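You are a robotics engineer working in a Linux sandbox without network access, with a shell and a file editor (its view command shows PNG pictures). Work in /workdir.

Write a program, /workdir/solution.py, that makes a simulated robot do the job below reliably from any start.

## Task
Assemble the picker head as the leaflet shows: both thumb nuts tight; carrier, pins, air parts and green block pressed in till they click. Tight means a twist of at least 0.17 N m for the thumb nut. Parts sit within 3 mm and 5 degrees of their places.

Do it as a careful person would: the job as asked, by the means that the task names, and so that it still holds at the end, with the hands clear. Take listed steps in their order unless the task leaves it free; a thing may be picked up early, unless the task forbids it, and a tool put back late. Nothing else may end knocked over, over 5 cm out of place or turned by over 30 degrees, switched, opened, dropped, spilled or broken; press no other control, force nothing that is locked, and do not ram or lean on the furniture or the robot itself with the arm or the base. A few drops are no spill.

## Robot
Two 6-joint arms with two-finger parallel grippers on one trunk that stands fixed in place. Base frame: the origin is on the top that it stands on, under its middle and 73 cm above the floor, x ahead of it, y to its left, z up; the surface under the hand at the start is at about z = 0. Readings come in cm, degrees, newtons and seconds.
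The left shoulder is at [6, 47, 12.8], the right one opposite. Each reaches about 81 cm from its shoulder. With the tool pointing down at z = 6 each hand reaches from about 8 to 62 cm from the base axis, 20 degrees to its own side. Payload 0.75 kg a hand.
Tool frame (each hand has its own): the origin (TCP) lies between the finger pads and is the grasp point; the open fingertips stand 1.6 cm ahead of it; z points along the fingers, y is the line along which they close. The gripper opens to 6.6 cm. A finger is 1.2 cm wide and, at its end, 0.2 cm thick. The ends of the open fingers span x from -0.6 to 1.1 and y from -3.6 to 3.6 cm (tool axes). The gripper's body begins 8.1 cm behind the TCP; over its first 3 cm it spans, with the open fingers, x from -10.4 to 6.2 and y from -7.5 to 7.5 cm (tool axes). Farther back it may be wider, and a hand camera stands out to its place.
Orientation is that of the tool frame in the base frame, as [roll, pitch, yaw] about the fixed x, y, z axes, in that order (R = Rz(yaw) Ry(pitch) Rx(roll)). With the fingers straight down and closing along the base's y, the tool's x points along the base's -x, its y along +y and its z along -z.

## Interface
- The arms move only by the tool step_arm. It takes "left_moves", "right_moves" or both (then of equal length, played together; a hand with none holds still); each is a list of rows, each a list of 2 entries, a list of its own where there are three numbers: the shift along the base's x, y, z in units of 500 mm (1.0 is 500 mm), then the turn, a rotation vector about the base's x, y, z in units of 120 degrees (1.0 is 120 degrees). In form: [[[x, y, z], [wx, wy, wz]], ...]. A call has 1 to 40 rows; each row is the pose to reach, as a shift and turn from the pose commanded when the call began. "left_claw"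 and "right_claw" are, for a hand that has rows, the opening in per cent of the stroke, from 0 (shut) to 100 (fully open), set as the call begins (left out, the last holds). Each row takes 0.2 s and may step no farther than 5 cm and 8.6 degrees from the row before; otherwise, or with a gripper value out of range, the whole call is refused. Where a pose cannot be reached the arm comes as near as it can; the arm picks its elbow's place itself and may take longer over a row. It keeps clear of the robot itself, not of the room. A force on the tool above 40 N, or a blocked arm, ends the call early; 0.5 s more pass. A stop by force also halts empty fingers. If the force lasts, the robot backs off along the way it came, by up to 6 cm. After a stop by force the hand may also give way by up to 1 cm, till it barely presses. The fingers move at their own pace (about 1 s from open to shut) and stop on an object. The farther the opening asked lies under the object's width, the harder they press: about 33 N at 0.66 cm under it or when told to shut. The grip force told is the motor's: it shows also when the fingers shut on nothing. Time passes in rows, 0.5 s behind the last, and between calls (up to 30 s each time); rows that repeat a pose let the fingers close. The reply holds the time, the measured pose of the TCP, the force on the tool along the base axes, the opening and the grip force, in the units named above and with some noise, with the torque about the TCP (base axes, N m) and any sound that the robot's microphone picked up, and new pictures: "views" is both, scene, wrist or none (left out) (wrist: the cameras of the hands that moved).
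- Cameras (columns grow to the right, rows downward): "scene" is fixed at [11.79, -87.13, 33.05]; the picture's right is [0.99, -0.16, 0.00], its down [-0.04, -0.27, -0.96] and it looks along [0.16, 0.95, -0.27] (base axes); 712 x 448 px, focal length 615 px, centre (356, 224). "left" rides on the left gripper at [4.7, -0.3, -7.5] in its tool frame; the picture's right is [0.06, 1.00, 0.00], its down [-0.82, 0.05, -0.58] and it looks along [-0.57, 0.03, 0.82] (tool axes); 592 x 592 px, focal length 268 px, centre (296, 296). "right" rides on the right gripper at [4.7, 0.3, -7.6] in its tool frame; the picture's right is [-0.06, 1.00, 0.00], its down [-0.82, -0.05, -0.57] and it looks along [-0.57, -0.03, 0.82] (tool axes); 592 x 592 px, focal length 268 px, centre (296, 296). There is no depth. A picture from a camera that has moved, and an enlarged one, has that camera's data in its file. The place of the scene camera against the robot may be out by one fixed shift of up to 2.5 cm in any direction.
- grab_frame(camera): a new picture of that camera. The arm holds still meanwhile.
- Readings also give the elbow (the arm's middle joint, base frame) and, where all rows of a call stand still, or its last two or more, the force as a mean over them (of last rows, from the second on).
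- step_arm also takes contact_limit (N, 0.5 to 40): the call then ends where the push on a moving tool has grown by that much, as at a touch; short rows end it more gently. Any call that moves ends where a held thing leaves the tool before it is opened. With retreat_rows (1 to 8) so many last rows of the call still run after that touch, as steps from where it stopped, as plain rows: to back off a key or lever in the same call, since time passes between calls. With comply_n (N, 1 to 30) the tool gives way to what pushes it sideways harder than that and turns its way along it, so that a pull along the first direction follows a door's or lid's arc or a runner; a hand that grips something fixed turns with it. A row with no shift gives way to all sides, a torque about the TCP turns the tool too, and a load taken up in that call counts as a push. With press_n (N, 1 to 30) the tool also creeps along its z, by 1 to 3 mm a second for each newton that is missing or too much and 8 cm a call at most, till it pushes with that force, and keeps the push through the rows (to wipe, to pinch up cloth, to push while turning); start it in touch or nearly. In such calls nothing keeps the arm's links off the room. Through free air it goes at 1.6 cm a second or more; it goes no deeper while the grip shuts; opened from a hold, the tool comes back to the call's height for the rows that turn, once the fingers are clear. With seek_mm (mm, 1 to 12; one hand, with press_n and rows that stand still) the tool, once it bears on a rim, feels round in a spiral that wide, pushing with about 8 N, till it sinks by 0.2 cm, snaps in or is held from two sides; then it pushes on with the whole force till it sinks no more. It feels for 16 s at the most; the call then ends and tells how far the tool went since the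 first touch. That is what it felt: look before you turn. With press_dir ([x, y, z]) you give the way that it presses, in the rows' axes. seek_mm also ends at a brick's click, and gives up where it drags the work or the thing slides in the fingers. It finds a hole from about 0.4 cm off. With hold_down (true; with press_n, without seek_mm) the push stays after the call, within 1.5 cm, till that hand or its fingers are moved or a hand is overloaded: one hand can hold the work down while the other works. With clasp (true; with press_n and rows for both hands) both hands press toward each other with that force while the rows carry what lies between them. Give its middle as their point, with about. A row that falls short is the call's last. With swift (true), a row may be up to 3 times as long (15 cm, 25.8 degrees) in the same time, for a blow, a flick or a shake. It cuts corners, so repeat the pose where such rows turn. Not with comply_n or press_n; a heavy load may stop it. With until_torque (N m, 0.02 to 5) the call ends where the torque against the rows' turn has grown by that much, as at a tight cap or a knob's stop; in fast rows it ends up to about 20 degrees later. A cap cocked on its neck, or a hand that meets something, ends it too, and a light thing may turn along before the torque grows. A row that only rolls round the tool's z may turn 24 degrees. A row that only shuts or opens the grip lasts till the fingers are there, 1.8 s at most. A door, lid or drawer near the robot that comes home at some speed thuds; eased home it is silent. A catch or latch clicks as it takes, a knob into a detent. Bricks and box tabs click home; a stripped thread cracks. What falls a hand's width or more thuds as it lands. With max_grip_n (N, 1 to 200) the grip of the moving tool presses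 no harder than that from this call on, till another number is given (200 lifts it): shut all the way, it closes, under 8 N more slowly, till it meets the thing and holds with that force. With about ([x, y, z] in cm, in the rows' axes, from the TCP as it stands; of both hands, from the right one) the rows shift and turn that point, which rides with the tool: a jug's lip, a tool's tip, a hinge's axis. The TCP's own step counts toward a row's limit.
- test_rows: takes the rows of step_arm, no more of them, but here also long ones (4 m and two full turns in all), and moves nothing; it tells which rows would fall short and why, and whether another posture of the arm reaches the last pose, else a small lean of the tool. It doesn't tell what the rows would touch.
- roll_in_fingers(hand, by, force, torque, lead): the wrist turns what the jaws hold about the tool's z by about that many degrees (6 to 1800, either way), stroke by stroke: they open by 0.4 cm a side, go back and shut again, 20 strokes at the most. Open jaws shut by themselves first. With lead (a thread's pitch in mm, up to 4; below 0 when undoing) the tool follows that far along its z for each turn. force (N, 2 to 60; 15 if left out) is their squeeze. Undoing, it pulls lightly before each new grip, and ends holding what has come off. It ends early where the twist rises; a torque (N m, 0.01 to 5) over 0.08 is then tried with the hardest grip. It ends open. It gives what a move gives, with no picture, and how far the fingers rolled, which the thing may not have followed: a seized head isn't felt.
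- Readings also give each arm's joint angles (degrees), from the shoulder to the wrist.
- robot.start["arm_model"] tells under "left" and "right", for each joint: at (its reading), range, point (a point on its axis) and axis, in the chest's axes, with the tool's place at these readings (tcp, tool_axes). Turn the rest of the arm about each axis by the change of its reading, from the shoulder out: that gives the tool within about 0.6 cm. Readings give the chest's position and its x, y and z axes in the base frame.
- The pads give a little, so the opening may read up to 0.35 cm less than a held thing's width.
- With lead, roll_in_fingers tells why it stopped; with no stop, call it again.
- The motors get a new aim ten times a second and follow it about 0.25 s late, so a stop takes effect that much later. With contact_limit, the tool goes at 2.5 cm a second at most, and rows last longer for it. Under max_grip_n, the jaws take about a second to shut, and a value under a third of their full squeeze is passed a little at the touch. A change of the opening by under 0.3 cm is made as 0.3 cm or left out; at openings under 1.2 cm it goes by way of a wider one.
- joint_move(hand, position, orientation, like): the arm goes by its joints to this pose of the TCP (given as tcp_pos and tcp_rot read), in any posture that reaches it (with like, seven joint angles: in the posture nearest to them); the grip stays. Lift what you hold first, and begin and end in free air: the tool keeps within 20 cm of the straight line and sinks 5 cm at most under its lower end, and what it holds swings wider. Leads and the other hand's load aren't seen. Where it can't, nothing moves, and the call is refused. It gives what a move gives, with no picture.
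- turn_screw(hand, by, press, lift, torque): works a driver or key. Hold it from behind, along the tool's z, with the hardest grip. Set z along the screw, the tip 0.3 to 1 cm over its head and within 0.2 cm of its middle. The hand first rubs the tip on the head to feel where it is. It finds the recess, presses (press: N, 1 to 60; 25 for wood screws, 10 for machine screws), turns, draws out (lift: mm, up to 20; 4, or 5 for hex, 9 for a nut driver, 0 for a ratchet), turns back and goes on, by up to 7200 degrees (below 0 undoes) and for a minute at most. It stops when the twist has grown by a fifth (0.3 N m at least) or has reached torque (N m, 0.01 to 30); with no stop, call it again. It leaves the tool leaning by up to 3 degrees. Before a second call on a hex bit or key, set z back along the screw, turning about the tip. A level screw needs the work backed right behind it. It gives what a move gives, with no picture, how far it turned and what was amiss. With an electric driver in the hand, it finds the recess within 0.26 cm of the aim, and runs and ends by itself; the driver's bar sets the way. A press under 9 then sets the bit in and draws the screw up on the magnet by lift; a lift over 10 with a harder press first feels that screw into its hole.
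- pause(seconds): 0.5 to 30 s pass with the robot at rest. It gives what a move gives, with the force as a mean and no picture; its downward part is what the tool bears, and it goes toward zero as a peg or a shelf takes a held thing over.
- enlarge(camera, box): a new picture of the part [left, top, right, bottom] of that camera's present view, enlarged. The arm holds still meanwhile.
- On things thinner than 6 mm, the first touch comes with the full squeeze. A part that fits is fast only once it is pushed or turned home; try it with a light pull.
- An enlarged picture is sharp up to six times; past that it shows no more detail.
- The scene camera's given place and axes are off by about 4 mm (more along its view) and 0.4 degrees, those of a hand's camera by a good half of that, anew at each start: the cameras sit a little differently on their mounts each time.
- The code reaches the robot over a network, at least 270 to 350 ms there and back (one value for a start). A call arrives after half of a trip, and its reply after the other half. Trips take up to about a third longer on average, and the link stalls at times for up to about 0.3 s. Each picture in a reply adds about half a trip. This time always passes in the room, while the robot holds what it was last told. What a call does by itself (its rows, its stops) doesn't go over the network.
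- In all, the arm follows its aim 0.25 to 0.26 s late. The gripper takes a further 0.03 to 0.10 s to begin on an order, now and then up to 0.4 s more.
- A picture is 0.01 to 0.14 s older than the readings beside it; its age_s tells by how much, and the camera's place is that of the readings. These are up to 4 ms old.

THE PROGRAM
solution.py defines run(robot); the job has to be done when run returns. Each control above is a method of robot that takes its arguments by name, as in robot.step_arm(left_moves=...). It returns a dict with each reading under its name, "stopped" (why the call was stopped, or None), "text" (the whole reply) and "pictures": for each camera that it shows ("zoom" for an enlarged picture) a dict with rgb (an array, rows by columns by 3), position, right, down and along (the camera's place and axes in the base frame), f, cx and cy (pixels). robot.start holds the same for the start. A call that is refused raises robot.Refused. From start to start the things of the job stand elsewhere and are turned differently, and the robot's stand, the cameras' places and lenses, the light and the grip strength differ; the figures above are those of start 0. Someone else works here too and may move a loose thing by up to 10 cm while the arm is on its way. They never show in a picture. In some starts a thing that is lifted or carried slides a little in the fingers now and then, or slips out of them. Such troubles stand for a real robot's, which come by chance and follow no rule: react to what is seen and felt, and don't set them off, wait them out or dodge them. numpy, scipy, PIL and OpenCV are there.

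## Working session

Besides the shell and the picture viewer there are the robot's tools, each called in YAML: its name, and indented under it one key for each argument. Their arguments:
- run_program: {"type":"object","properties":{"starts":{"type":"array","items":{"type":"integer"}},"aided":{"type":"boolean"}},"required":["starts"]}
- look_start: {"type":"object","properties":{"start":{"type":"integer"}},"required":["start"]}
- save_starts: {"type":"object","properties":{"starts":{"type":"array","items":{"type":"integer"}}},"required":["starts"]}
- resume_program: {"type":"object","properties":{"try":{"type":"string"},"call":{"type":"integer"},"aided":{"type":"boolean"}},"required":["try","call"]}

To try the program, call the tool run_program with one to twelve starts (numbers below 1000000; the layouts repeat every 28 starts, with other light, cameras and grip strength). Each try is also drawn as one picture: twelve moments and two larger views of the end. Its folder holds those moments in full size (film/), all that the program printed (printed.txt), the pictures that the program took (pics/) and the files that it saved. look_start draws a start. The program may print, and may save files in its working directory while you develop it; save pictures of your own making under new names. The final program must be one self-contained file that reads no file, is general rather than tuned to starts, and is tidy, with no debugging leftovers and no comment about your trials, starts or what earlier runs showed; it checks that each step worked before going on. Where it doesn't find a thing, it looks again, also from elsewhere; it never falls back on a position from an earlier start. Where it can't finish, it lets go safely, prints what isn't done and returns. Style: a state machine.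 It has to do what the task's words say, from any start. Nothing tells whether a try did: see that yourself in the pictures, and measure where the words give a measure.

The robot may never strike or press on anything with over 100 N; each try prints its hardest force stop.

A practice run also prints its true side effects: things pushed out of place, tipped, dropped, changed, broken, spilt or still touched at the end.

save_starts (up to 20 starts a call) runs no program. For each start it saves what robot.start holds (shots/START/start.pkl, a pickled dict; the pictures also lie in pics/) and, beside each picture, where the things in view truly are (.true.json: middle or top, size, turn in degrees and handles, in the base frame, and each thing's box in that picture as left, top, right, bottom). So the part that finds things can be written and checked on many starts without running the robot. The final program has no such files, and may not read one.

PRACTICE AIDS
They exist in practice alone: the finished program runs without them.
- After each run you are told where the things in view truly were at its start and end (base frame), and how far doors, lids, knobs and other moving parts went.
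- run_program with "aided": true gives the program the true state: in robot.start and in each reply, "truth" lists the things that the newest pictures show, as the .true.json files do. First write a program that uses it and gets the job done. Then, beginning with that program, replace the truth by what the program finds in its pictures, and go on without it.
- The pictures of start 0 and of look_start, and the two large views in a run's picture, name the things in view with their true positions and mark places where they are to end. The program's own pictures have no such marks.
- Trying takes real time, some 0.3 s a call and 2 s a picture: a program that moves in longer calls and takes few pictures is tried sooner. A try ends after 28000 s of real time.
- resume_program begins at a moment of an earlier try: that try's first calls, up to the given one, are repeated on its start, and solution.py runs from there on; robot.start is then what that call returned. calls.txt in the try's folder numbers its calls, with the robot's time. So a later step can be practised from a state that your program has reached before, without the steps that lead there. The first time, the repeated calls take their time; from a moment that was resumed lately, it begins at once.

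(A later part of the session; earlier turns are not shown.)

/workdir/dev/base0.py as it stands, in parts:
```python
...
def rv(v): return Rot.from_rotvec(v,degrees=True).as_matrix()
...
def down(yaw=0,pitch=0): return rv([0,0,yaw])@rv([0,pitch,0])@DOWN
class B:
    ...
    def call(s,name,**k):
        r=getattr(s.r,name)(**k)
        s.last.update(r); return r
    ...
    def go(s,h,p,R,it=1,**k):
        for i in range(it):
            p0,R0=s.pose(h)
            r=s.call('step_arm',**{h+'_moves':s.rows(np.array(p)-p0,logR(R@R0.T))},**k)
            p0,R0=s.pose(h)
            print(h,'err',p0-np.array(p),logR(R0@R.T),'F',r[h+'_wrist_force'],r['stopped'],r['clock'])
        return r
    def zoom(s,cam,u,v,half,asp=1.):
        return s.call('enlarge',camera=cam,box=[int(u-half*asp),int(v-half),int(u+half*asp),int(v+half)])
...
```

run_program:
  starts: [1]

```text
start 1: the program ran to its end; ended at 21 s after 18 calls; force stops 0; side effects: none; picture: runs/004_start1/film.png
truly, at the start (base frame, cm): insulating plate middle [37.8, 30.5, 2.0], turned -90.0 degrees; cylinder block middle [21.0, 30.5, 3.1], turned -90.0 degrees; return spring middle [7.3, 3.4, 1.1], turned 7.0 degrees; brass piston middle [18.1, 7.3, 3.5], turned 90.0 degrees; end plate middle [29.4, 30.5, 2.0], turned -90.0 degrees; code reader middle [47.2, -19.6, 1.2], turned 3.0 degrees; thumb nut middle [13.1, 20.8, 0.8], turned 100.0 degrees; thumb nut middle [16.5, -13.6, 1.6], turned -24.0 degrees; pin carrier middle [25.4, -13.8, 2.0], turned -65.0 degrees; gripper pin middle [38.5, -8.0, 3.6], turned -90.0 degrees; gripper pin middle [38.5, -11.0, 3.6], turned -90.0 degrees; gripper pin middle [38.5, -14.0, 3.6], turned -90.0 degrees; gripper pin middle [38.5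, -17.0, 3.6], turned -90.0 degrees; air fitting middle [22.1, -20.9, 1.5], turned 137.0 degrees; air silencer middle [18.4, -21.6, 1.5], turned -160.0 degrees; terminal block middle [14.3, -2.6, 1.1], turned 180.0 degrees
truly, at the end (base frame, cm): insulating plate middle [37.8, 30.5, 2.0], turned -90.0 degrees; cylinder block middle [21.0, 30.5, 3.1], turned -90.0 degrees; return spring middle [7.3, 3.4, 1.1], turned 7.0 degrees; brass piston middle [18.1, 7.3, 3.5], turned 90.0 degrees; end plate middle [29.4, 30.5, 2.0], turned -90.0 degrees; code reader middle [47.2, -19.6, 1.2], turned 3.0 degrees; thumb nut middle [13.1, 20.8, 0.8], turned 100.0 degrees; thumb nut middle [16.5, -13.6, 1.6], turned -24.0 degrees; pin carrier middle [25.4, -13.8, 2.0], turned -65.0 degrees; gripper pin middle [38.5, -8.0, 3.6], turned -90.0 degrees; gripper pin middle [38.5, -11.0, 3.6], turned -90.0 degrees; gripper pin middle [38.5, -14.0, 3.6], turned -90.0 degrees; gripper pin middle [38.5, -17.0, 3.6], turned -90.0 degrees; air fitting middle [22.1, -20.9, 1.5], turned 137.0 degrees; air silencer middle [18.4, -21.6, 1.5], turned -160.0 degrees; terminal block middle [14.3, -2.6, 1.1], turned 180.0 degrees
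/workdir/runs/004_start1 ['.link', 'solution.py', 'printed.txt', 'pics']
left err [ 0.18 -0.16 -0.07] [ 0.1  0.7 -0.2] F [10.5, -7.2, 7.3] None 1.9
left err [ 0.05 -0.02  0.08] [-0.3 -0.2  0.1] F [9.4, -5.5, 6.5] None 3.2
left err [0.05 0.02 0.06] [-0.2 -0.2  0.1] F [6.2, -4.3, 1.6] None 4.4
clock: 4.4
left_tcp_pos: [30.05, 35.02, 25.06]
left_tcp_rot: [-179.8, 0.2, -179.9]
left_wrist_force: [6.2, -4.3, 1.6]
left_wrist_torque: [-0.23, -0.19, 0.05]
left_opening: 6.59
left_gripper_force: 0.0
left_joint angles: [26.4, -17.2, 0.0, 103.7, 0.1, 93.2, 26.4]
left_elbow: [3.18, 48.4, 43.21]
right_tcp_pos: [34.33, -8.67, 22.32]
right_tcp_rot: [-179.5, -0.6, -179.9]
right_wrist_force: [1.4, 1.3, 0.8]
right_wrist_torque: [-0.18, 0.06, -0.03]
right_opening: 6.59
right_gripper_force: 0.1
right_joint angles: [53.5, 25.7, 0.0, 54.7, 0.2, 100.4, 53.4]
right_elbow: [16.9, -32.2, 37.29]
left joints allow a turn about the tool's z of: [200.0, -140.0]
chest position: [-0.0, 0.0, 12.81]
chest axes: [[1.0, 0.0, 0.0], [0.0, 1.0, 0.0], [0.0, 0.0, 1.0]]
dict_keys(['stopped', 'text', 'clock', 'left_tcp_pos', 'left_tcp_rot', 'left_wrist_force', 'left_wrist_torque', 'left_opening', 'left_gripper_force', 'left_joint angles', 'left_elbow', 'right_tcp_pos', 'right_tcp_rot', 'right_wrist_force', 'right_wrist_torque', 'right_opening', 'right_gripper_force', 'right_joint angles', 'right_elbow', "left joints allow a turn about the tool's z of", 'chest position', 'chest axes', 'pictures'])
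right err [0.33 0.21 0.06] [ 0.1  0.1 -0.1] F [8.1, 6.7, 3.5] None 7.1
right err [ 0.05 -0.04  0.13] [ 0.1  0.1 -0.1] F [8.2, 6.5, 3.2] None 8.3
right err [-0.14 -0.15  0.12] [0.1 0.2 0.1] F [8.5, 5.6, 5.5] None 9.6
real 5.109624147415161
taken
dict_keys(['stopped', 'text', 'taken', 'pictures'])
real 5.871056079864502
real 10.71001935005188
right err [-2.04 -5.34  0.27] [-0.1   3.7   0.25] F [-2.6, -5.7, -0.3] None 17.1
right err [-2.09 -5.28  0.22] [-0.1   3.7   0.35] F [-1.7, -3.9, 0.0] None 18.3
right err [ 9.36 -9.91  9.68] [  0.11 -25.2    0.49] F [-1.0, -4.0, 0.2] None 19.6
right err [ 8.77 -9.51  9.05] [  0.3  -23.7    0.53] F [-0.4, -2.5, 0.5] None 20.8
real 16.309625148773193
```

View /workdir/runs/004_start1/film.png

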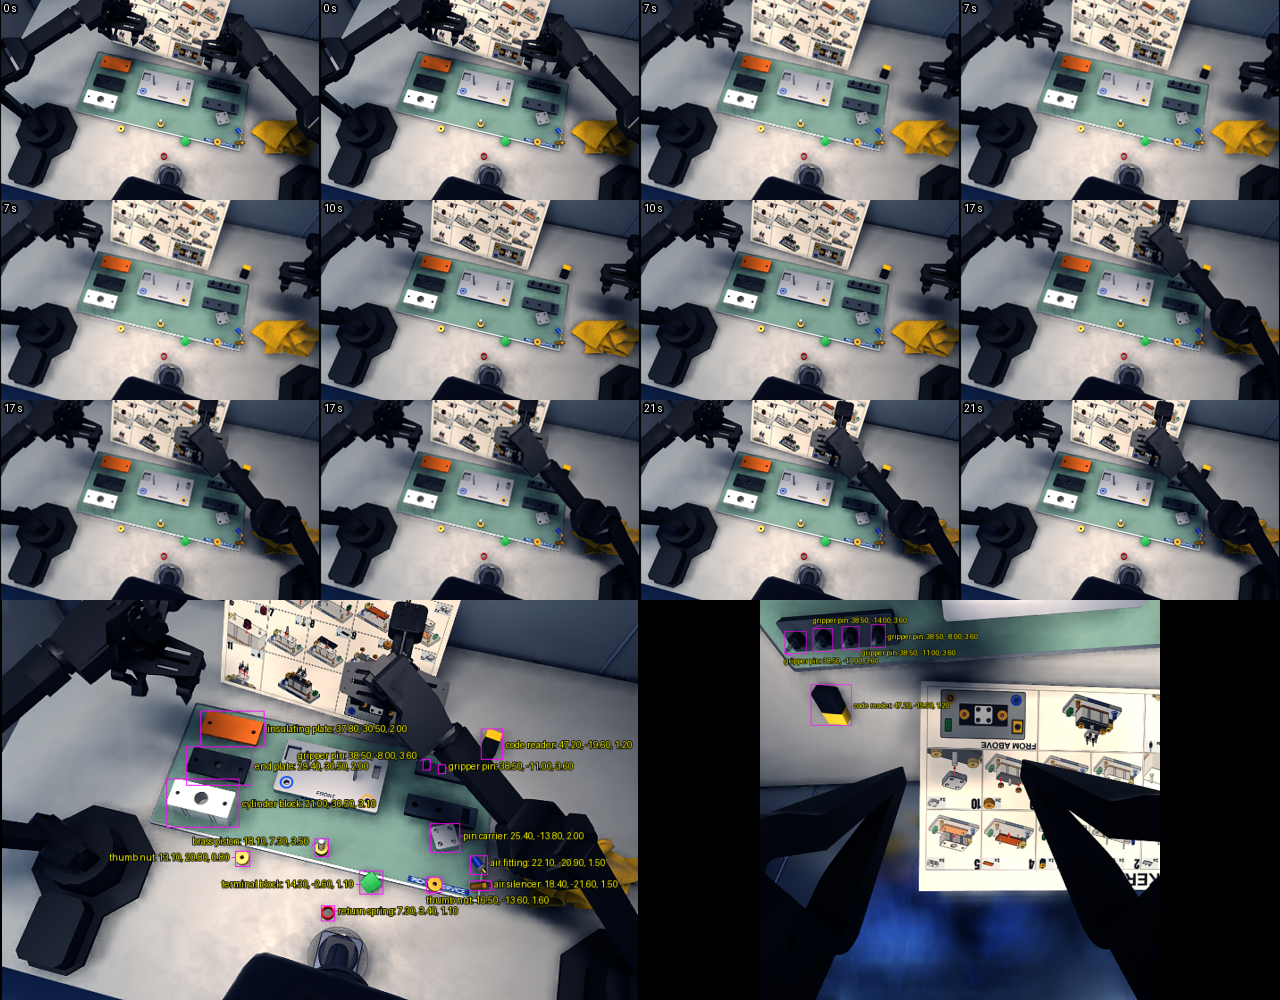

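```bash
cd /workdir; ls runs/004_start1/pics; cat runs/004_start1/calls.txt; cat > dev/mont.py <<'E'
import sys
from PIL import Image, ImageDraw
def mont(files,out,cols=2,scale=1.0):
    ims=[Image.open(f).convert('RGB') for f in files]
    w=int(max(i.width for i in ims)*scale);h=int(max(i.height for i in ims)*scale)
    W=Image.new('RGB',(w*cols,h*((len(ims)+cols-1)//cols)))
    for k,i in enumerate(ims):
        i=i.resize((int(i.width*scale),int(i.height*scale)),Image.LANCZOS)
        ImageDraw.Draw(i).text((3,3),files[k].split('/')[-1],fill=(255,255,0))
        W.paste(i,(w*(k%cols),h*(k//cols)))
    W.save(out)
if __name__=='__main__':
    mont(sys.argv[4:],sys.argv[1],int(sys.argv[2]),float(sys.argv[3]))
E
python3 dev/mont.py pics/a.png 2 1 runs/004_start1/pics/00[2-7]_zoom.png
```

```text
000_left.json
000_left.png
000_right.json
000_right.png
000_scene.json
000_scene.png
008_scene.json
008_scene.png
009_zoom.json
009_zoom.png
010_zoom.json
010_zoom.png
011_zoom.json
011_zoom.png
012_zoom.json
012_zoom.png
013_zoom.json
013_zoom.png
014_zoom.json
014_zoom.png
015_zoom.json
015_zoom.png
016_right.json
016_right.png
018_right.json
018_right.png
019_right.json
019_right.png
020_right.json
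020_right.png
1 1.9 s step_arm
2 3.2 s step_arm
3 4.4 s step_arm
4 7.1 s step_arm
5 8.3 s step_arm
6 9.6 s step_arm
7 10.0 s grab_frame
8 10.5 s enlarge
9 11.0 s enlarge
10 11.5 s enlarge
11 12.0 s enlarge
12 12.6 s enlarge
13 13.1 s enlarge
14 13.6 s enlarge
15 17.1 s step_arm
16 18.3 s step_arm
17 19.6 s step_arm
18 20.8 s step_armTraceback (most recent call last):
  File "/workdir/dev/mont.py", line 13, in <module>
    mont(sys.argv[4:],sys.argv[1],int(sys.argv[2]),float(sys.argv[3]))
    ~~~~^^^^^^^^^^^^^^^^^^^^^^^^^^^^^^^^^^^^^^^^^^^^^^^^^^^^^^^^^^^^^^
  File "/workdir/dev/mont.py", line 4, in mont
    ims=[Image.open(f).convert('RGB') for f in files]
         ~~~~~~~~~~^^^
    fp = builtins.open(filename, "rb")
FileNotFoundError: [Errno 2] No such file or directory: 'runs/004_start1/pics/00[2-7]_zoom.png'
```

View /workdir/pics/a.png

```text
The path /workdir/pics/a.png does not exist. Please provide a valid path.
```

```bash
cd /workdir; python3 dev/mont.py pics/a.png 2 1 runs/004_start1/pics/{009,010,011,012,013,014}_zoom.png
```

```text
(no output)
```

View /workdir/pics/a.png

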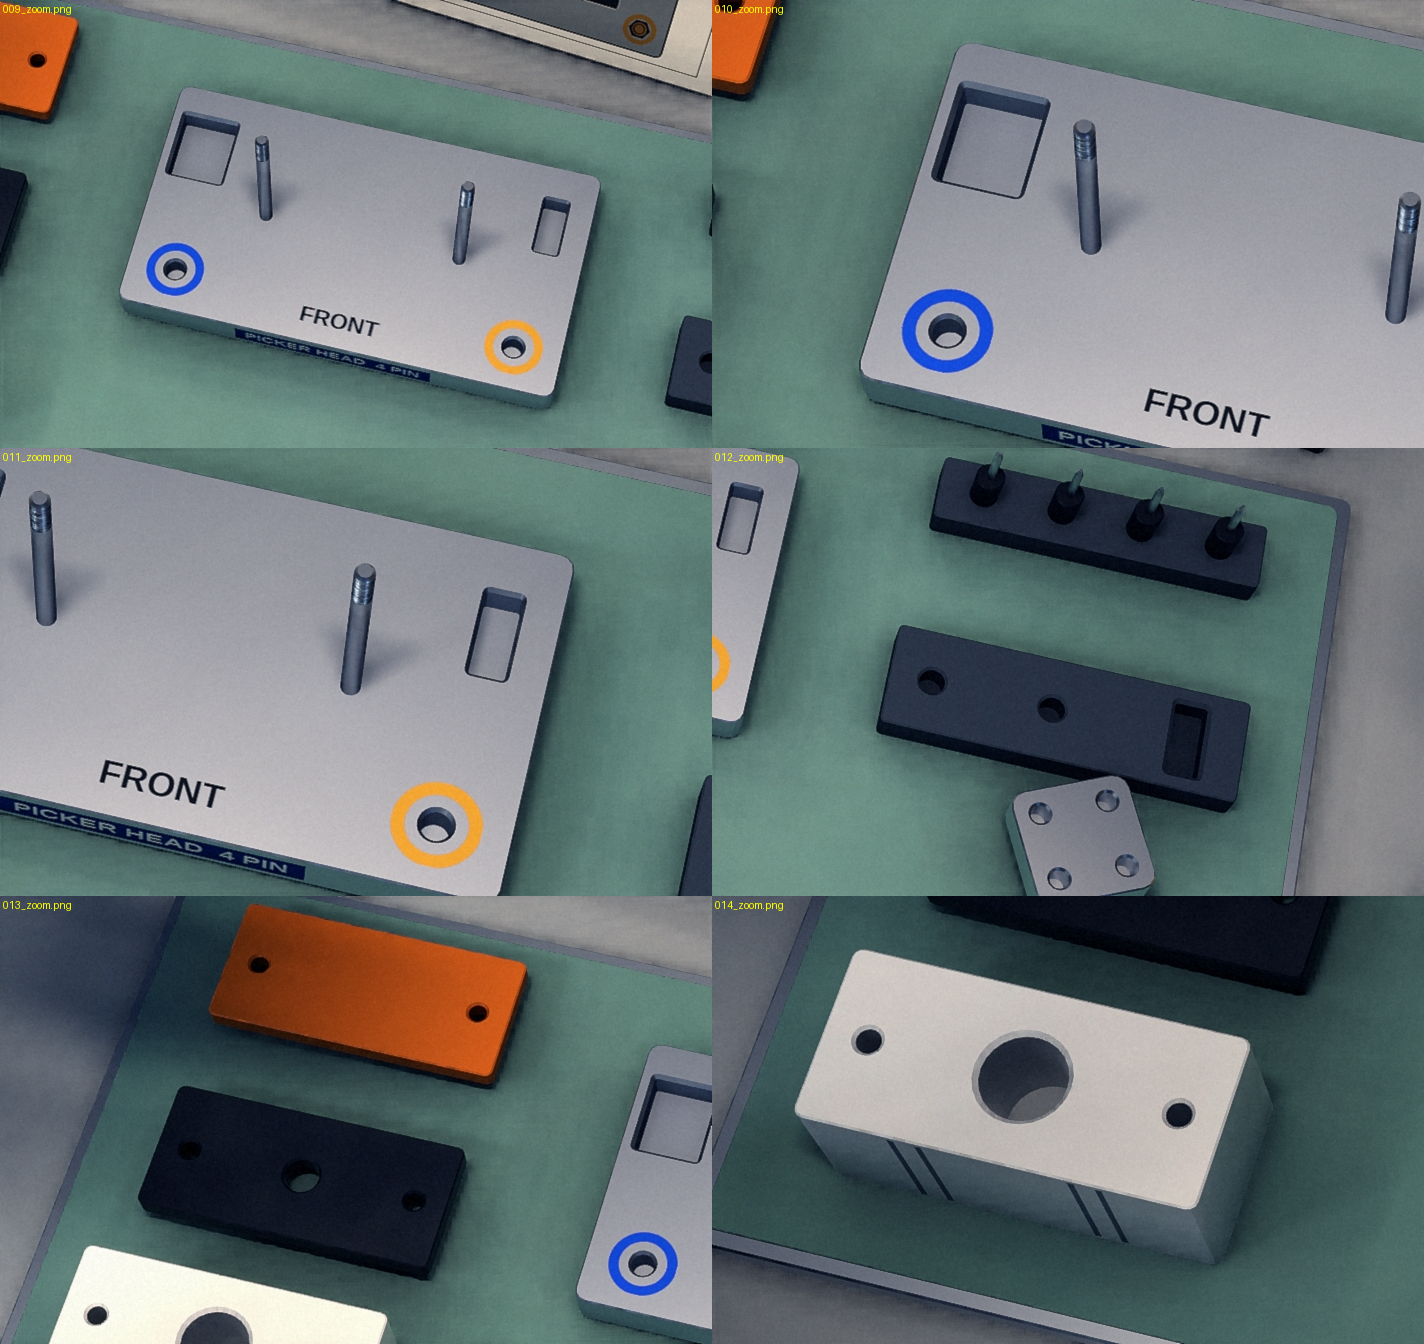

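```bash
cd /workdir; cat > t.py <<'E'
import pickle,numpy as np
from scipy.spatial.transform import Rotation as Rot
np.set_printoptions(precision=3,suppress=True,linewidth=160)
for s in (0,1,5):
  st=pickle.load(open(f'shots/{s}/start.pkl','rb'))
  for h in ('left','right'):
    m=st['arm_model'][h]
    P=np.array(m['point']);A=np.array(m['axis']);tcp=np.array(m['tcp']);R=np.array(m['tool_axes']).T
    for j in range(7):
        if j==2: continue
        Q=Rot.from_rotvec(-A[j]/np.linalg.norm(A[j])*m['at'][j],degrees=True).as_matrix()
        for k in range(j+1,7):
            P[k]=P[j]+Q@(P[k]-P[j]);A[k]=Q@A[k]
        tcp=P[j]+Q@(tcp-P[j]);R=Q@R
    if s==0: print(h);print(np.c_[P,A])
    print(tcp,R.ravel())
    c=st['pictures'][h]
    Rt=Rot.from_euler('xyz',st[h+'_tcp_rot'],degrees=True).as_matrix()
    print(' cam',Rt.T@(np.array(c['position'])-st[h+'_tcp_pos']),Rt.T@c['right'],Rt.T@c['along'],c['f'],c['cx'],c['rgb'].shape, st['pictures']['scene']['f'],c['position'],c['along'])
for s in range(18):
    st=pickle.load(open(f'shots/{s}/start.pkl','rb'))
    o=[]
    for h in ('left','right'):
        c=st['pictures'][h]
        Rt=Rot.from_euler('xyz',st[h+'_tcp_rot'],degrees=True).as_matrix()
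        o+=[Rt.T@(np.array(c['position'])-st[h+'_tcp_pos']),Rt.T@c['along'],c['f']]
    print(s,*o,st['pictures']['scene']['f'],st['left_opening'])
E
python3 t.py
```

```text
left
[[ 6.    47.    -4.8    0.     0.    -1.   ]
 [ 6.    47.     0.     0.     1.     0.   ]
 [ 6.    47.     0.     0.     0.     0.   ]
 [11.946 46.998 30.006  0.     1.     0.   ]
 [11.947 47.002 50.011  0.    -0.    -1.   ]
 [11.952 47.006 60.009  0.     1.    -0.   ]
 [11.944 47.004 70.48   0.    -0.    -1.   ]]
[11.94  47.008 79.981] [ 1.     0.001 -0.001 -0.001  1.     0.     0.001 -0.     1.   ]
 cam [ 4.836 -0.201 -7.561] [ 0.06   0.998 -0.001] [-0.575  0.035  0.818] 267.5 296.0 (592, 592, 3) 615.4 [29.45  8.97 29.94] [ 0.567  0.044 -0.822]
right
[[  6.    -47.     -4.8     0.      0.      1.   ]
 [  6.    -47.      0.     -0.      1.      0.   ]
 [  6.    -47.      0.      0.      0.      0.   ]
 [ 11.951 -47.     30.001  -0.      1.      0.   ]
 [ 11.945 -46.999  50.01   -0.     -0.      1.   ]
 [ 11.945 -47.001  60.003  -0.      1.      0.   ]
 [ 11.942 -46.997  70.483  -0.      0.      1.   ]]
[ 11.937 -46.999  79.984] [ 1.    -0.001 -0.001  0.001  1.    -0.     0.001 -0.     1.   ]
 cam [ 4.707  0.237 -7.635] [-0.059  0.998 -0.   ] [-0.574 -0.033  0.818] 267.5 296.0 (592, 592, 3) 615.4 [ 25.63 -18.09  33.13] [ 0.571 -0.039 -0.82 ]
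[11.955 46.997 79.972] [ 1.     0.001 -0.001 -0.001  1.    -0.     0.001  0.     1.   ]
 cam [ 4.596 -0.294 -7.603] [0.058 0.998 0.001] [-0.575  0.033  0.818] 267.5 296.0 (592, 592, 3) 615.4 [29.96 23.36 33.87] [ 0.568  0.04  -0.822]
[ 11.936 -47.006  79.984] [ 1.    -0.001 -0.001  0.001  1.    -0.     0.001  0.     1.   ]
 cam [ 4.706  0.318 -7.633] [-0.06   0.998 -0.   ] [-0.576 -0.034  0.817] 267.5 296.0 (592, 592, 3) 615.4 [29.68 -8.26 30.  ] [ 0.569 -0.041 -0.821]
[11.952 47.001 79.975] [ 1.     0.001 -0.001 -0.001  1.    -0.     0.001  0.     1.   ]
 cam [ 4.673 -0.157 -7.58 ] [0.06  0.998 0.   ] [-0.575  0.034  0.817] 267.5 296.0 (592, 592, 3) 531.8 [24.29  2.11 29.94] [ 0.569  0.044 -0.821]
[ 11.934 -46.998  79.978] [ 1.    -0.001 -0.001  0.001  1.     0.     0.001 -0.     1.   ]
 cam [ 4.753  0.277 -7.599] [-0.06   0.998  0.   ] [-0.574 -0.034  0.818] 267.5 296.0 (592, 592, 3) 531.8 [ 23.28 -21.47  38.19] [ 0.568 -0.04  -0.822]
0 [ 4.836 -0.201 -7.561] [-0.575  0.035  0.818] 267.5 [ 4.707  0.237 -7.635] [-0.574 -0.033  0.818] 267.5 615.4 6.59
1 [ 4.596 -0.294 -7.603] [-0.575  0.033  0.818] 267.5 [ 4.706  0.318 -7.633] [-0.576 -0.034  0.817] 267.5 615.4 6.59
2 [ 4.835 -0.409 -7.563] [-0.574  0.036  0.818] 267.5 [ 4.636  0.238 -7.641] [-0.574 -0.033  0.818] 267.5 449.8 6.6
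3 [ 4.55  -0.267 -7.568] [-0.575  0.034  0.818] 267.5 [ 4.756  0.358 -7.633] [-0.575 -0.035  0.817] 267.5 615.4 6.59
4 [ 4.856 -0.36  -7.602] [-0.575  0.035  0.817] 267.5 [ 4.66   0.237 -7.628] [-0.575 -0.034  0.817] 267.5 538.3 6.6
5 [ 4.673 -0.157 -7.58 ] [-0.575  0.034  0.817] 267.5 [ 4.753  0.277 -7.599] [-0.574 -0.034  0.818] 267.5 531.8 6.59
6 [ 4.746 -0.111 -7.55 ] [-0.573  0.035  0.819] 267.5 [ 4.787  0.253 -7.646] [-0.572 -0.032  0.82 ] 267.5 554.6 6.61
7 [ 4.736 -0.389 -7.603] [-0.574  0.034  0.818] 267.5 [ 4.653  0.291 -7.631] [-0.574 -0.034  0.818] 267.5 508.9 6.6
8 [ 4.606 -0.154 -7.582] [-0.573  0.034  0.819] 267.5 [ 4.773  0.315 -7.631] [-0.573 -0.034  0.819] 267.5 455.4 6.61
9 [ 4.801 -0.409 -7.598] [-0.576  0.034  0.817] 267.5 [ 4.633  0.238 -7.621] [-0.575 -0.036  0.818] 267.5 524.2 6.6
10 [ 4.595 -0.382 -7.564] [-0.574  0.034  0.818] 267.5 [ 4.687  0.347 -7.624] [-0.574 -0.034  0.818] 267.5 578.2 6.59
11 [ 4.782 -0.309 -7.56 ] [-0.574  0.035  0.818] 267.5 [ 4.657  0.233 -7.622] [-0.574 -0.033  0.818] 267.5 520.7 6.59
12 [ 4.596 -0.199 -7.583] [-0.574  0.034  0.818] 267.5 [ 4.763  0.292 -7.63 ] [-0.574 -0.036  0.818] 267.5 615.4 6.59
13 [ 4.622 -0.232 -7.56 ] [-0.574  0.035  0.818] 267.5 [ 4.753  0.344 -7.61 ] [-0.573 -0.034  0.819] 267.5 534.8 6.6
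14 [ 4.686 -0.141 -7.591] [-0.574  0.034  0.818] 267.5 [ 4.766  0.255 -7.622] [-0.574 -0.034  0.818] 267.5 562.1 6.59
15 [ 4.843 -0.264 -7.569] [-0.575  0.034  0.818] 267.5 [ 4.729  0.223 -7.637] [-0.574 -0.036  0.818] 267.5 492.4 6.61
16 [ 4.772 -0.144 -7.609] [-0.574  0.035  0.818] 267.5 [ 4.757  0.218 -7.66 ] [-0.574 -0.034  0.818] 267.5 507.7 6.6
17 [ 4.797 -0.349 -7.593] [-0.573  0.034  0.819] 267.5 [ 4.683  0.248 -7.599] [-0.574 -0.036  0.818] 267.5 492.6 6.61
```

```bash
cd /workdir; df -h . | tail -1; cat >> dev/base0.py <<'E'
import cv2
def Rz(a): return rv([0,0,a])
def Ry(a): return rv([0,a,0])
SH={'left':np.array([6,47,12.8]),'right':np.array([6,-47,12.8])}
SG={'left':-1,'right':1}
L1=np.hypot(5.95,30);A1=np.degrees(np.arctan2(5.95,30));L2=30.;L3=19.98
def ik(h,p,R):
    w=np.array(p)-L3*R[:,2]-SH[h]
    a1=np.degrees(np.arctan2(w[1],w[0])); r=np.hypot(w[0],w[1]); d=np.hypot(r,w[2])
    c=(d*d-L1*L1-L2*L2)/(2*L1*L2)
    if abs(c)>0.97: return None
    e=np.arccos(c); a2=np.degrees(np.arctan2(r,w[2])-np.arctan2(L2*np.sin(e),L1+L2*c))-A1; a3=np.degrees(e)+A1
    M=(Rz(a1)@Ry(a2+a3)).T@R
    a5=np.degrees(np.arccos(M[2,2])); a4=np.degrees(np.arctan2(M[1,2],M[0,2])); a6=np.degrees(np.arctan2(M[2,1],-M[2,0]))
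    if a5>122 or abs(a4)>150 or abs(a6)>165 or a2>68 or a2<-100 or a3>175: return None
    return np.array([a1,a2,a3,a4,a5,a6])
CAMP=np.array([4.7,0,-7.6]); CAMA=np.array([-.574,0,.818])
def aim(P,dist,R): return np.array(P,float)-R@(CAMP+dist*CAMA)
def rec(b,r,tag=''):
    os.makedirs('rec',exist_ok=True)
    for k,c in r['pictures'].items():
        d={a:v for a,v in c.items() if a!='rgb'}
        d['png']=cv2.imencode('.png',c['rgb'][...,::-1])[1]; d['cam']=k; d['tag']=tag
        d['read']={a:v for a,v in b.last.items() if a not in('pictures','arm_model')}
        pickle.dump(d,open(f'rec/{b.n:03d}.pkl','wb')); b.n+=1
E
cat dev/base0.py > solution.py; cat >> solution.py <<'E'
def run(robot):
    b=B(robot)
    T=robot.start['truth']
    X=T[0]['centre'][0]-5.8;Y=T[0]['centre'][1]-20.5
    b.go('left',[25,35,25],down())
    b.go('right',[25,-35,25],down())
    def look(h,P,dist,R,half,tag):
        p=aim(P,dist,R)
        if ik(h,p,R) is None or p[2]<9: print('no',tag,p); return
        r=b.go(h,p,R,it=1)
        r=b.call('grab_frame',camera=h); rec(b,r,tag)
        if half:
            rec(b,b.zoom(h,296,296,half),tag)
    for h in ('right','left'):
        for t in T:
            P=np.array(t['centre'])
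            if (P[1]>Y-5)!=(h=='left'): continue
            if t['name']=='gripper pin' and P[1]<Y-19: continue
            yaw=np.degrees(np.arctan2(*(P-SH[h])[[1,0]]))
            half=int(268*(max(t['size'])/2+2.2)/19)
            look(h,P,19,down(yaw,0),half,t['name'])
            look(h,P,19,down(yaw-40*SG[h],15),half,t['name'])
        b.go(h,[25,-35*SG[h],25],down())
    h='left' if Y>0 else 'right'
    R=down(0,-15)
    b.go(h,[X-2,Y+0,22],R)
    r=b.call('grab_frame',camera=h); rec(b,r,'leaf')
    b.go(h,[X+2,Y+0,32],down(0,5))
    r=b.call('grab_frame',camera=h); rec(b,r,'leaf')
E
```

```text
/dev/vda        252G  1.5G   80G   2% /
```

run_program:
  starts: [8,1]
  aided: true

```text
start 8: the program ran to its end; ended at 102 s after 80 calls; force stops 0; side effects: none; picture: runs/005_start8/film.png
truly, at the start (base frame, cm): insulating plate middle [37.8, 30.5, 2.0], turned -90.0 degrees; cylinder block middle [21.0, 30.5, 3.1], turned -90.0 degrees; return spring middle [13.4, 12.2, 1.1], turned 93.0 degrees; brass piston middle [9.0, 27.1, 1.0], turned 90.0 degrees; end plate middle [29.4, 30.5, 2.0], turned -90.0 degrees; code reader middle [34.8, -9.3, 3.4], turned -59.0 degrees; thumb nut middle [17.1, 3.9, 1.6], turned -161.0 degrees; thumb nut middle [25.7, -17.1, 1.6], turned -9.0 degrees; pin carrier middle [14.6, -10.8, 1.5], turned 98.0 degrees; gripper pin middle [38.5, -8.0, 3.6], turned -90.0 degrees; gripper pin middle [38.5, -11.0, 3.6], turned -90.0 degrees; gripper pin middle [38.5, -14.0, 3.6], turned -90.0 degrees; gripper pin middle [38.5, -17.0, 3.6], turned -90.0 degrees; air fitting middle [24.7, -6.9, 1.5], turned 28.0 degrees; air silencer middle [30.7, -24.1, 0.7], turned 77.0 degrees; terminal block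 middle [43.5, -20.7, 1.2], turned 29.0 degrees
truly, at the end (base frame, cm): insulating plate middle [37.8, 30.5, 2.0], turned -90.0 degrees; cylinder block middle [21.0, 30.5, 3.1], turned -90.0 degrees; return spring middle [13.4, 12.2, 1.1], turned 93.0 degrees; brass piston middle [9.0, 27.1, 1.0], turned 90.0 degrees; end plate middle [29.4, 30.5, 2.0], turned -90.0 degrees; code reader middle [34.8, -9.3, 3.4], turned -59.0 degrees; thumb nut middle [17.1, 3.9, 1.6], turned -161.0 degrees; thumb nut middle [25.7, -17.1, 1.6], turned -9.0 degrees; pin carrier middle [14.6, -10.8, 1.5], turned 98.0 degrees; gripper pin middle [38.5, -8.0, 3.6], turned -90.0 degrees; gripper pin middle [38.5, -11.0, 3.6], turned -90.0 degrees; gripper pin middle [38.5, -14.0, 3.6], turned -90.0 degrees; gripper pin middle [38.5, -17.0, 3.6], turned -90.0 degrees; air fitting middle [24.7, -6.9, 1.5], turned 28.0 degrees; air silencer middle [30.7, -24.1, 0.7], turned 77.0 degrees; terminal block middle [43.5, -20.7, 1.2], turned 29.0 degrees
left err [ 0.26 -0.31  0.22] [-0.3 -0.1 -0.2] F [7.4, -5.9, 4.2] None 2.3
right err [0.23 0.11 0.52] [0.4 0.  0.1] F [7.4, 6.5, 6.1] None 5.2
right err [-0.66 -0.7  -0.01] [ 0.11  0.8  -0.63] F [-8.2, -10.2, -1.6] None 8.0
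right err [ 0.16  0.4  -0.28] [-0.45 -0.62  0.93] F [-9.0, -11.0, -2.9] None 11.4
right err [ 0.22 -0.04 -1.12] [-1.56  1.27 -0.61] F [3.0, 11.0, -0.7] None 15.5
right err [0.14 0.02 1.01] [ 0.57 -1.84  0.87] F [-3.9, -21.7, -4.2] None 18.9
right err [-0.36  0.35  0.09] [-0.45  1.14 -0.13] F [5.7, 10.0, -0.6] None 22.8
right err [-0.01 -0.51  0.21] [-0.05 -1.16  0.38] F [-7.7, -9.1, -3.3] None 26.3
right err [ 0.15  0.17 -0.41] [-1.12  0.89 -0.74] F [3.7, 11.9, 0.3] None 30.3
right err [ 0.04 -0.19  0.34] [ 0.38 -1.47  0.91] F [-3.9, -11.7, -2.9] None 33.6
right err [-0.34  0.04  0.04] [-0.45  1.17 -0.6 ] F [-10.8, -10.4, -2.7] None 37.4
right err [ 0.2   0.15 -0.12] [-0.2  -1.05  0.61] F [-14.0, -16.0, -4.8] None 40.7
right err [ 0.22  0.04 -0.76] [-0.97  1.46 -0.91] F [6.7, 12.0, -0.9] None 44.5
right err [-0.17 -0.19  0.8 ] [-0.01 -1.78  1.  ] F [-5.8, -12.8, -2.0] None 47.8
no air silencer [ 26.15 -28.32   8.64]
right err [ 0.08  0.34 -0.37] [-0.72  0.97 -0.15] F [9.5, 9.3, -1.3] None 51.1
right err [-0.57 -0.2   0.46] [1.31 0.92 0.06] F [-10.2, -6.7, -0.4] None 54.5
right err [ 0.38  0.11 -0.08] [-1.04 -0.81  0.41] F [-12.1, -7.9, -2.6] None 58.0
right err [0.51 0.42 0.15] [ 0.6  0.5 -0.1] F [7.4, 6.6, 4.2] None 62.0
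left err [-0.18  0.04  0.65] [-0.58 -0.26  0.22] F [0.3, -0.3, 5.9] None 64.3
left err [-0.11  0.26 -0.49] [ 0.33  0.28 -0.28] F [-10.6, 4.1, -2.3] None 67.8
left err [ 0.29 -0.13  0.06] [-0.39  0.73  0.43] F [7.1, -5.9, 1.0] None 71.8
left err [-0.19  0.25 -0.06] [ 0.53 -0.38 -0.83] F [-4.8, 6.1, -3.6] None 75.3
left err [ 0.07  0.17 -0.03] [0.46 0.71 0.5 ] F [-1.9, 9.7, -0.1] None 79.7
left err [ 0.06 -0.11 -0.11] [-0.07 -0.71 -0.61] F [-2.4, 11.1, -1.0] None 83.0
no brass piston [ 8.07 33.24  8.94]
left err [ 0.23 -0.58  0.2 ] [ 0.35 -0.04  0.45] F [2.5, -10.6, -1.0] None 86.4
left err [-0.49  0.39 -0.21] [-0.23  0.89 -0.01] F [-7.6, 3.9, -0.4] None 89.9
left err [0.09 0.09 0.07] [ 0.63 -0.65 -0.56] F [-7.4, 4.6, -3.1] None 93.5
left err [ 0.23 -0.28 -0.44] [0.3 1.2 0.3] F [1.5, -1.7, -6.2] None 96.6
left err [-0.07  0.3   0.24] [ 0.19 -0.9  -0.35] F [-5.7, 11.4, -4.0] None 99.5
left err [-0.38 -0.34 -0.92] [-0.69 -2.9   0.34] F [-10.7, 11.7, -9.5] None 101.7

start 1: the program ran to its end; ended at 109 s after 83 calls; force stops 0; side effects: none; picture: runs/005_start1/film.png
truly, at the start (base frame, cm): insulating plate middle [37.8, 30.5, 2.0], turned -90.0 degrees; cylinder block middle [21.0, 30.5, 3.1], turned -90.0 degrees; return spring middle [7.3, 3.4, 1.1], turned 7.0 degrees; brass piston middle [18.1, 7.3, 3.5], turned 90.0 degrees; end plate middle [29.4, 30.5, 2.0], turned -90.0 degrees; code reader middle [47.2, -19.6, 1.2], turned 3.0 degrees; thumb nut middle [13.1, 20.8, 0.8], turned 100.0 degrees; thumb nut middle [16.5, -13.6, 1.6], turned -24.0 degrees; pin carrier middle [25.4, -13.8, 2.0], turned -65.0 degrees; gripper pin middle [38.5, -8.0, 3.6], turned -90.0 degrees; gripper pin middle [38.5, -11.0, 3.6], turned -90.0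 degrees; gripper pin middle [38.5, -14.0, 3.6], turned -90.0 degrees; gripper pin middle [38.5, -17.0, 3.6], turned -90.0 degrees; air fitting middle [22.1, -20.9, 1.5], turned 137.0 degrees; air silencer middle [18.4, -21.6, 1.5], turned -160.0 degrees; terminal block middle [14.3, -2.6, 1.1], turned 180.0 degrees
truly, at the end (base frame, cm): insulating plate middle [37.8, 30.5, 2.0], turned -90.0 degrees; cylinder block middle [21.0, 30.5, 3.1], turned -90.0 degrees; return spring middle [7.3, 3.4, 1.1], turned 7.0 degrees; brass piston middle [18.1, 7.3, 3.5], turned 90.0 degrees; end plate middle [29.4, 30.5, 2.0], turned -90.0 degrees; code reader middle [47.2, -19.6, 1.2], turned 3.0 degrees; thumb nut middle [13.1, 20.8, 0.8], turned 100.0 degrees; thumb nut middle [16.5, -13.6, 1.6], turned -24.0 degrees; pin carrier middle [25.4, -13.8, 2.0], turned -65.0 degrees; gripper pin middle [38.5, -8.0, 3.6], turned -90.0 degrees; gripper pin middle [38.5, -11.0, 3.6], turned -90.0 degrees; gripper pin middle [38.5, -14.0, 3.6], turned -90.0 degrees; gripper pin middle [38.5, -17.0, 3.6], turned -90.0 degrees; air fitting middle [22.1, -20.9, 1.5], turned 137.0 degrees; air silencer middle [18.4, -21.6, 1.5], turned -160.0 degrees; terminal block middle [14.3, -2.6, 1.1], turned 180.0 degrees
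left err [ 0.36 -0.24  0.14] [0.  0.2 0. ] F [8.9, -7.7, 5.6] None 1.9
right err [0.36 0.14 0.7 ] [ 0.5 -0.1 -0.1] F [7.9, 5.2, 3.8] None 5.0
right err [-0.25 -0.65 -0.18] [ 0.01  0.5  -0.42] F [-0.2, -12.3, -0.1] None 9.0
right err [ 2.14 -3.65 -1.43] [14.13 -5.01 38.17] F [-0.2, -13.5, -2.0] None 11.1
right err [-0.47  0.26 -0.06] [-0.06  0.08  0.07] F [-10.4, -6.3, -1.8] None 16.1
right err [0.15 0.   0.03] [-0.47  0.15  0.3 ] F [-14.7, -8.9, -2.8] None 19.6
right err [ 0.19 -0.05 -0.  ] [-0.71  1.07 -0.76] F [4.0, 10.4, 0.5] None 24.2
right err [-0.22 -0.05  0.03] [ 0.08 -1.38  0.93] F [-4.8, -9.9, -2.6] None 27.6
right err [-0.01  0.06 -0.43] [-1.02  1.42 -0.41] F [5.5, 10.7, -0.5] None 30.7
right err [0.07 0.03 0.46] [ 0.03 -1.8   0.45] F [-6.0, -10.4, -2.4] None 34.1
right err [-0.47 -0.16 -0.01] [-0.04  1.2  -0.3 ] F [-8.9, -9.6, -0.5] None 37.3
right err [ 0.5   0.22 -0.18] [-0.75 -0.75  0.63] F [-11.4, -12.7, -3.7] None 40.7
right err [ 0.08 -0.08  0.17] [-0.46  1.35 -0.64] F [5.8, 8.1, -0.4] None 44.7
right err [-0.07  0.1   0.09] [-0.1  -1.51  1.02] F [-5.4, -8.3, -2.4] None 48.2
right err [ 0.14 -0.05 -0.12] [-0.58  1.07 -0.78] F [5.0, 7.9, 0.5] None 51.8
right err [-0.14 -0.23  0.12] [-0.03 -1.33  0.87] F [-4.3, -7.3, -2.6] None 55.3
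right err [-0.05 -0.18 -0.03] [-0.83  0.98 -0.72] F [-2.1, -10.0, -0.2] None 59.3
right err [ 0.11  0.36 -0.11] [-0.   -0.91  0.64] F [-3.4, -13.5, -1.5] None 62.7
right err [ 0.12  0.43 -0.23] [-0.3  1.   0.1] F [1.4, 1.8, -3.4] None 67.5
left err [0.04 0.2  0.35] [-0.59 -0.26  0.02] F [1.5, -1.3, 6.0] None 69.8
left err [-0.53  0.08 -0.42] [ 0.31  0.38 -0.58] F [-12.5, 5.7, -3.2] None 73.3
left err [ 0.43 -0.14  0.03] [-0.18  0.79  0.93] F [8.6, -6.2, 2.0] None 77.3
left err [-0.28  0.26  0.13] [ 0.6  -0.59 -0.95] F [-6.9, 6.1, -5.1] None 80.7
left err [-0.04  0.13 -0.26] [0.56 1.22 0.56] F [-3.6, 11.2, -0.9] None 84.8
left err [ 0.25 -0.24  0.09] [ 0.48 -1.03 -0.9 ] F [-4.9, 14.2, -3.9] None 88.2
left err [ 0.08 -0.23  0.06] [-0.02  1.36  0.2 ] F [8.8, -7.5, 2.2] None 92.2
left err [-0.44  0.19  0.08] [ 0.49 -1.16 -0.21] F [-9.1, 5.6, -4.0] None 95.6
no thumb nut [11.48 26.79  8.74]
left err [ 0.52  0.42 -0.01] [ 0.37 -0.14  0.53] F [-1.3, 10.7, -0.3] None 98.9
left err [-0.23 -0.66 -0.52] [ 0.   1.1 -0.5] F [-0.2, -1.0, -8.2] None 102.7
left err [-0.15  0.52  0.16] [ 0.19 -0.9  -0.15] F [-6.3, 14.1, -7.3] None 105.6
left err [-0.45 -0.38 -1.02] [ 0.01 -3.2   0.3 ] F [-10.7, 14.0, -11.4] None 108.0
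```

```bash
cd /workdir; cat > dev/recs.py <<'E'
import pickle,glob,cv2,numpy as np,sys
def load(f):
    d=pickle.load(open(f,'rb')); d['rgb']=cv2.imdecode(d['png'],1)[...,::-1].copy(); d['file']=f; return d
def recs(run): return [load(f) for f in sorted(glob.glob(f'{run}/rec/*.pkl'))]
def tile(ims,out,cols=3,size=None,labels=None):
    if size: ims=[cv2.resize(i,(int(i.shape[1]*size/i.shape[0]),size),interpolation=cv2.INTER_AREA) for i in ims]
    h=max(i.shape[0] for i in ims);w=max(i.shape[1] for i in ims)
    W=np.zeros((h*((len(ims)+cols-1)//cols),w*cols,3),np.uint8)
    for k,i in enumerate(ims):
        i=i.copy()
        if labels: cv2.putText(i,str(labels[k]),(3,14),0,0.45,(255,0,255),1,cv2.LINE_AA)
        W[h*(k//cols):h*(k//cols)+i.shape[0],w*(k%cols):w*(k%cols)+i.shape[1]]=i
    cv2.imwrite(out,W[...,::-1])
E
cat > t.py <<'E'
import sys;sys.path.insert(0,'dev')
from recs import *
for n in ('8','1'):
    R=[r for r in recs('runs/005_start'+n) if r['cam']=='zoom']
    tile([r['rgb'] for r in R[:12]],f'pics/a{n}.png',4,400,[r['file'][-7:-4]+r['tag'] for r in R[:12]])
    tile([r['rgb'] for r in R[12:]],f'pics/b{n}.png',4,400,[r['file'][-7:-4]+r['tag'] for r in R[12:]])
E
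python3 t.py
```

```text
(no output)
```

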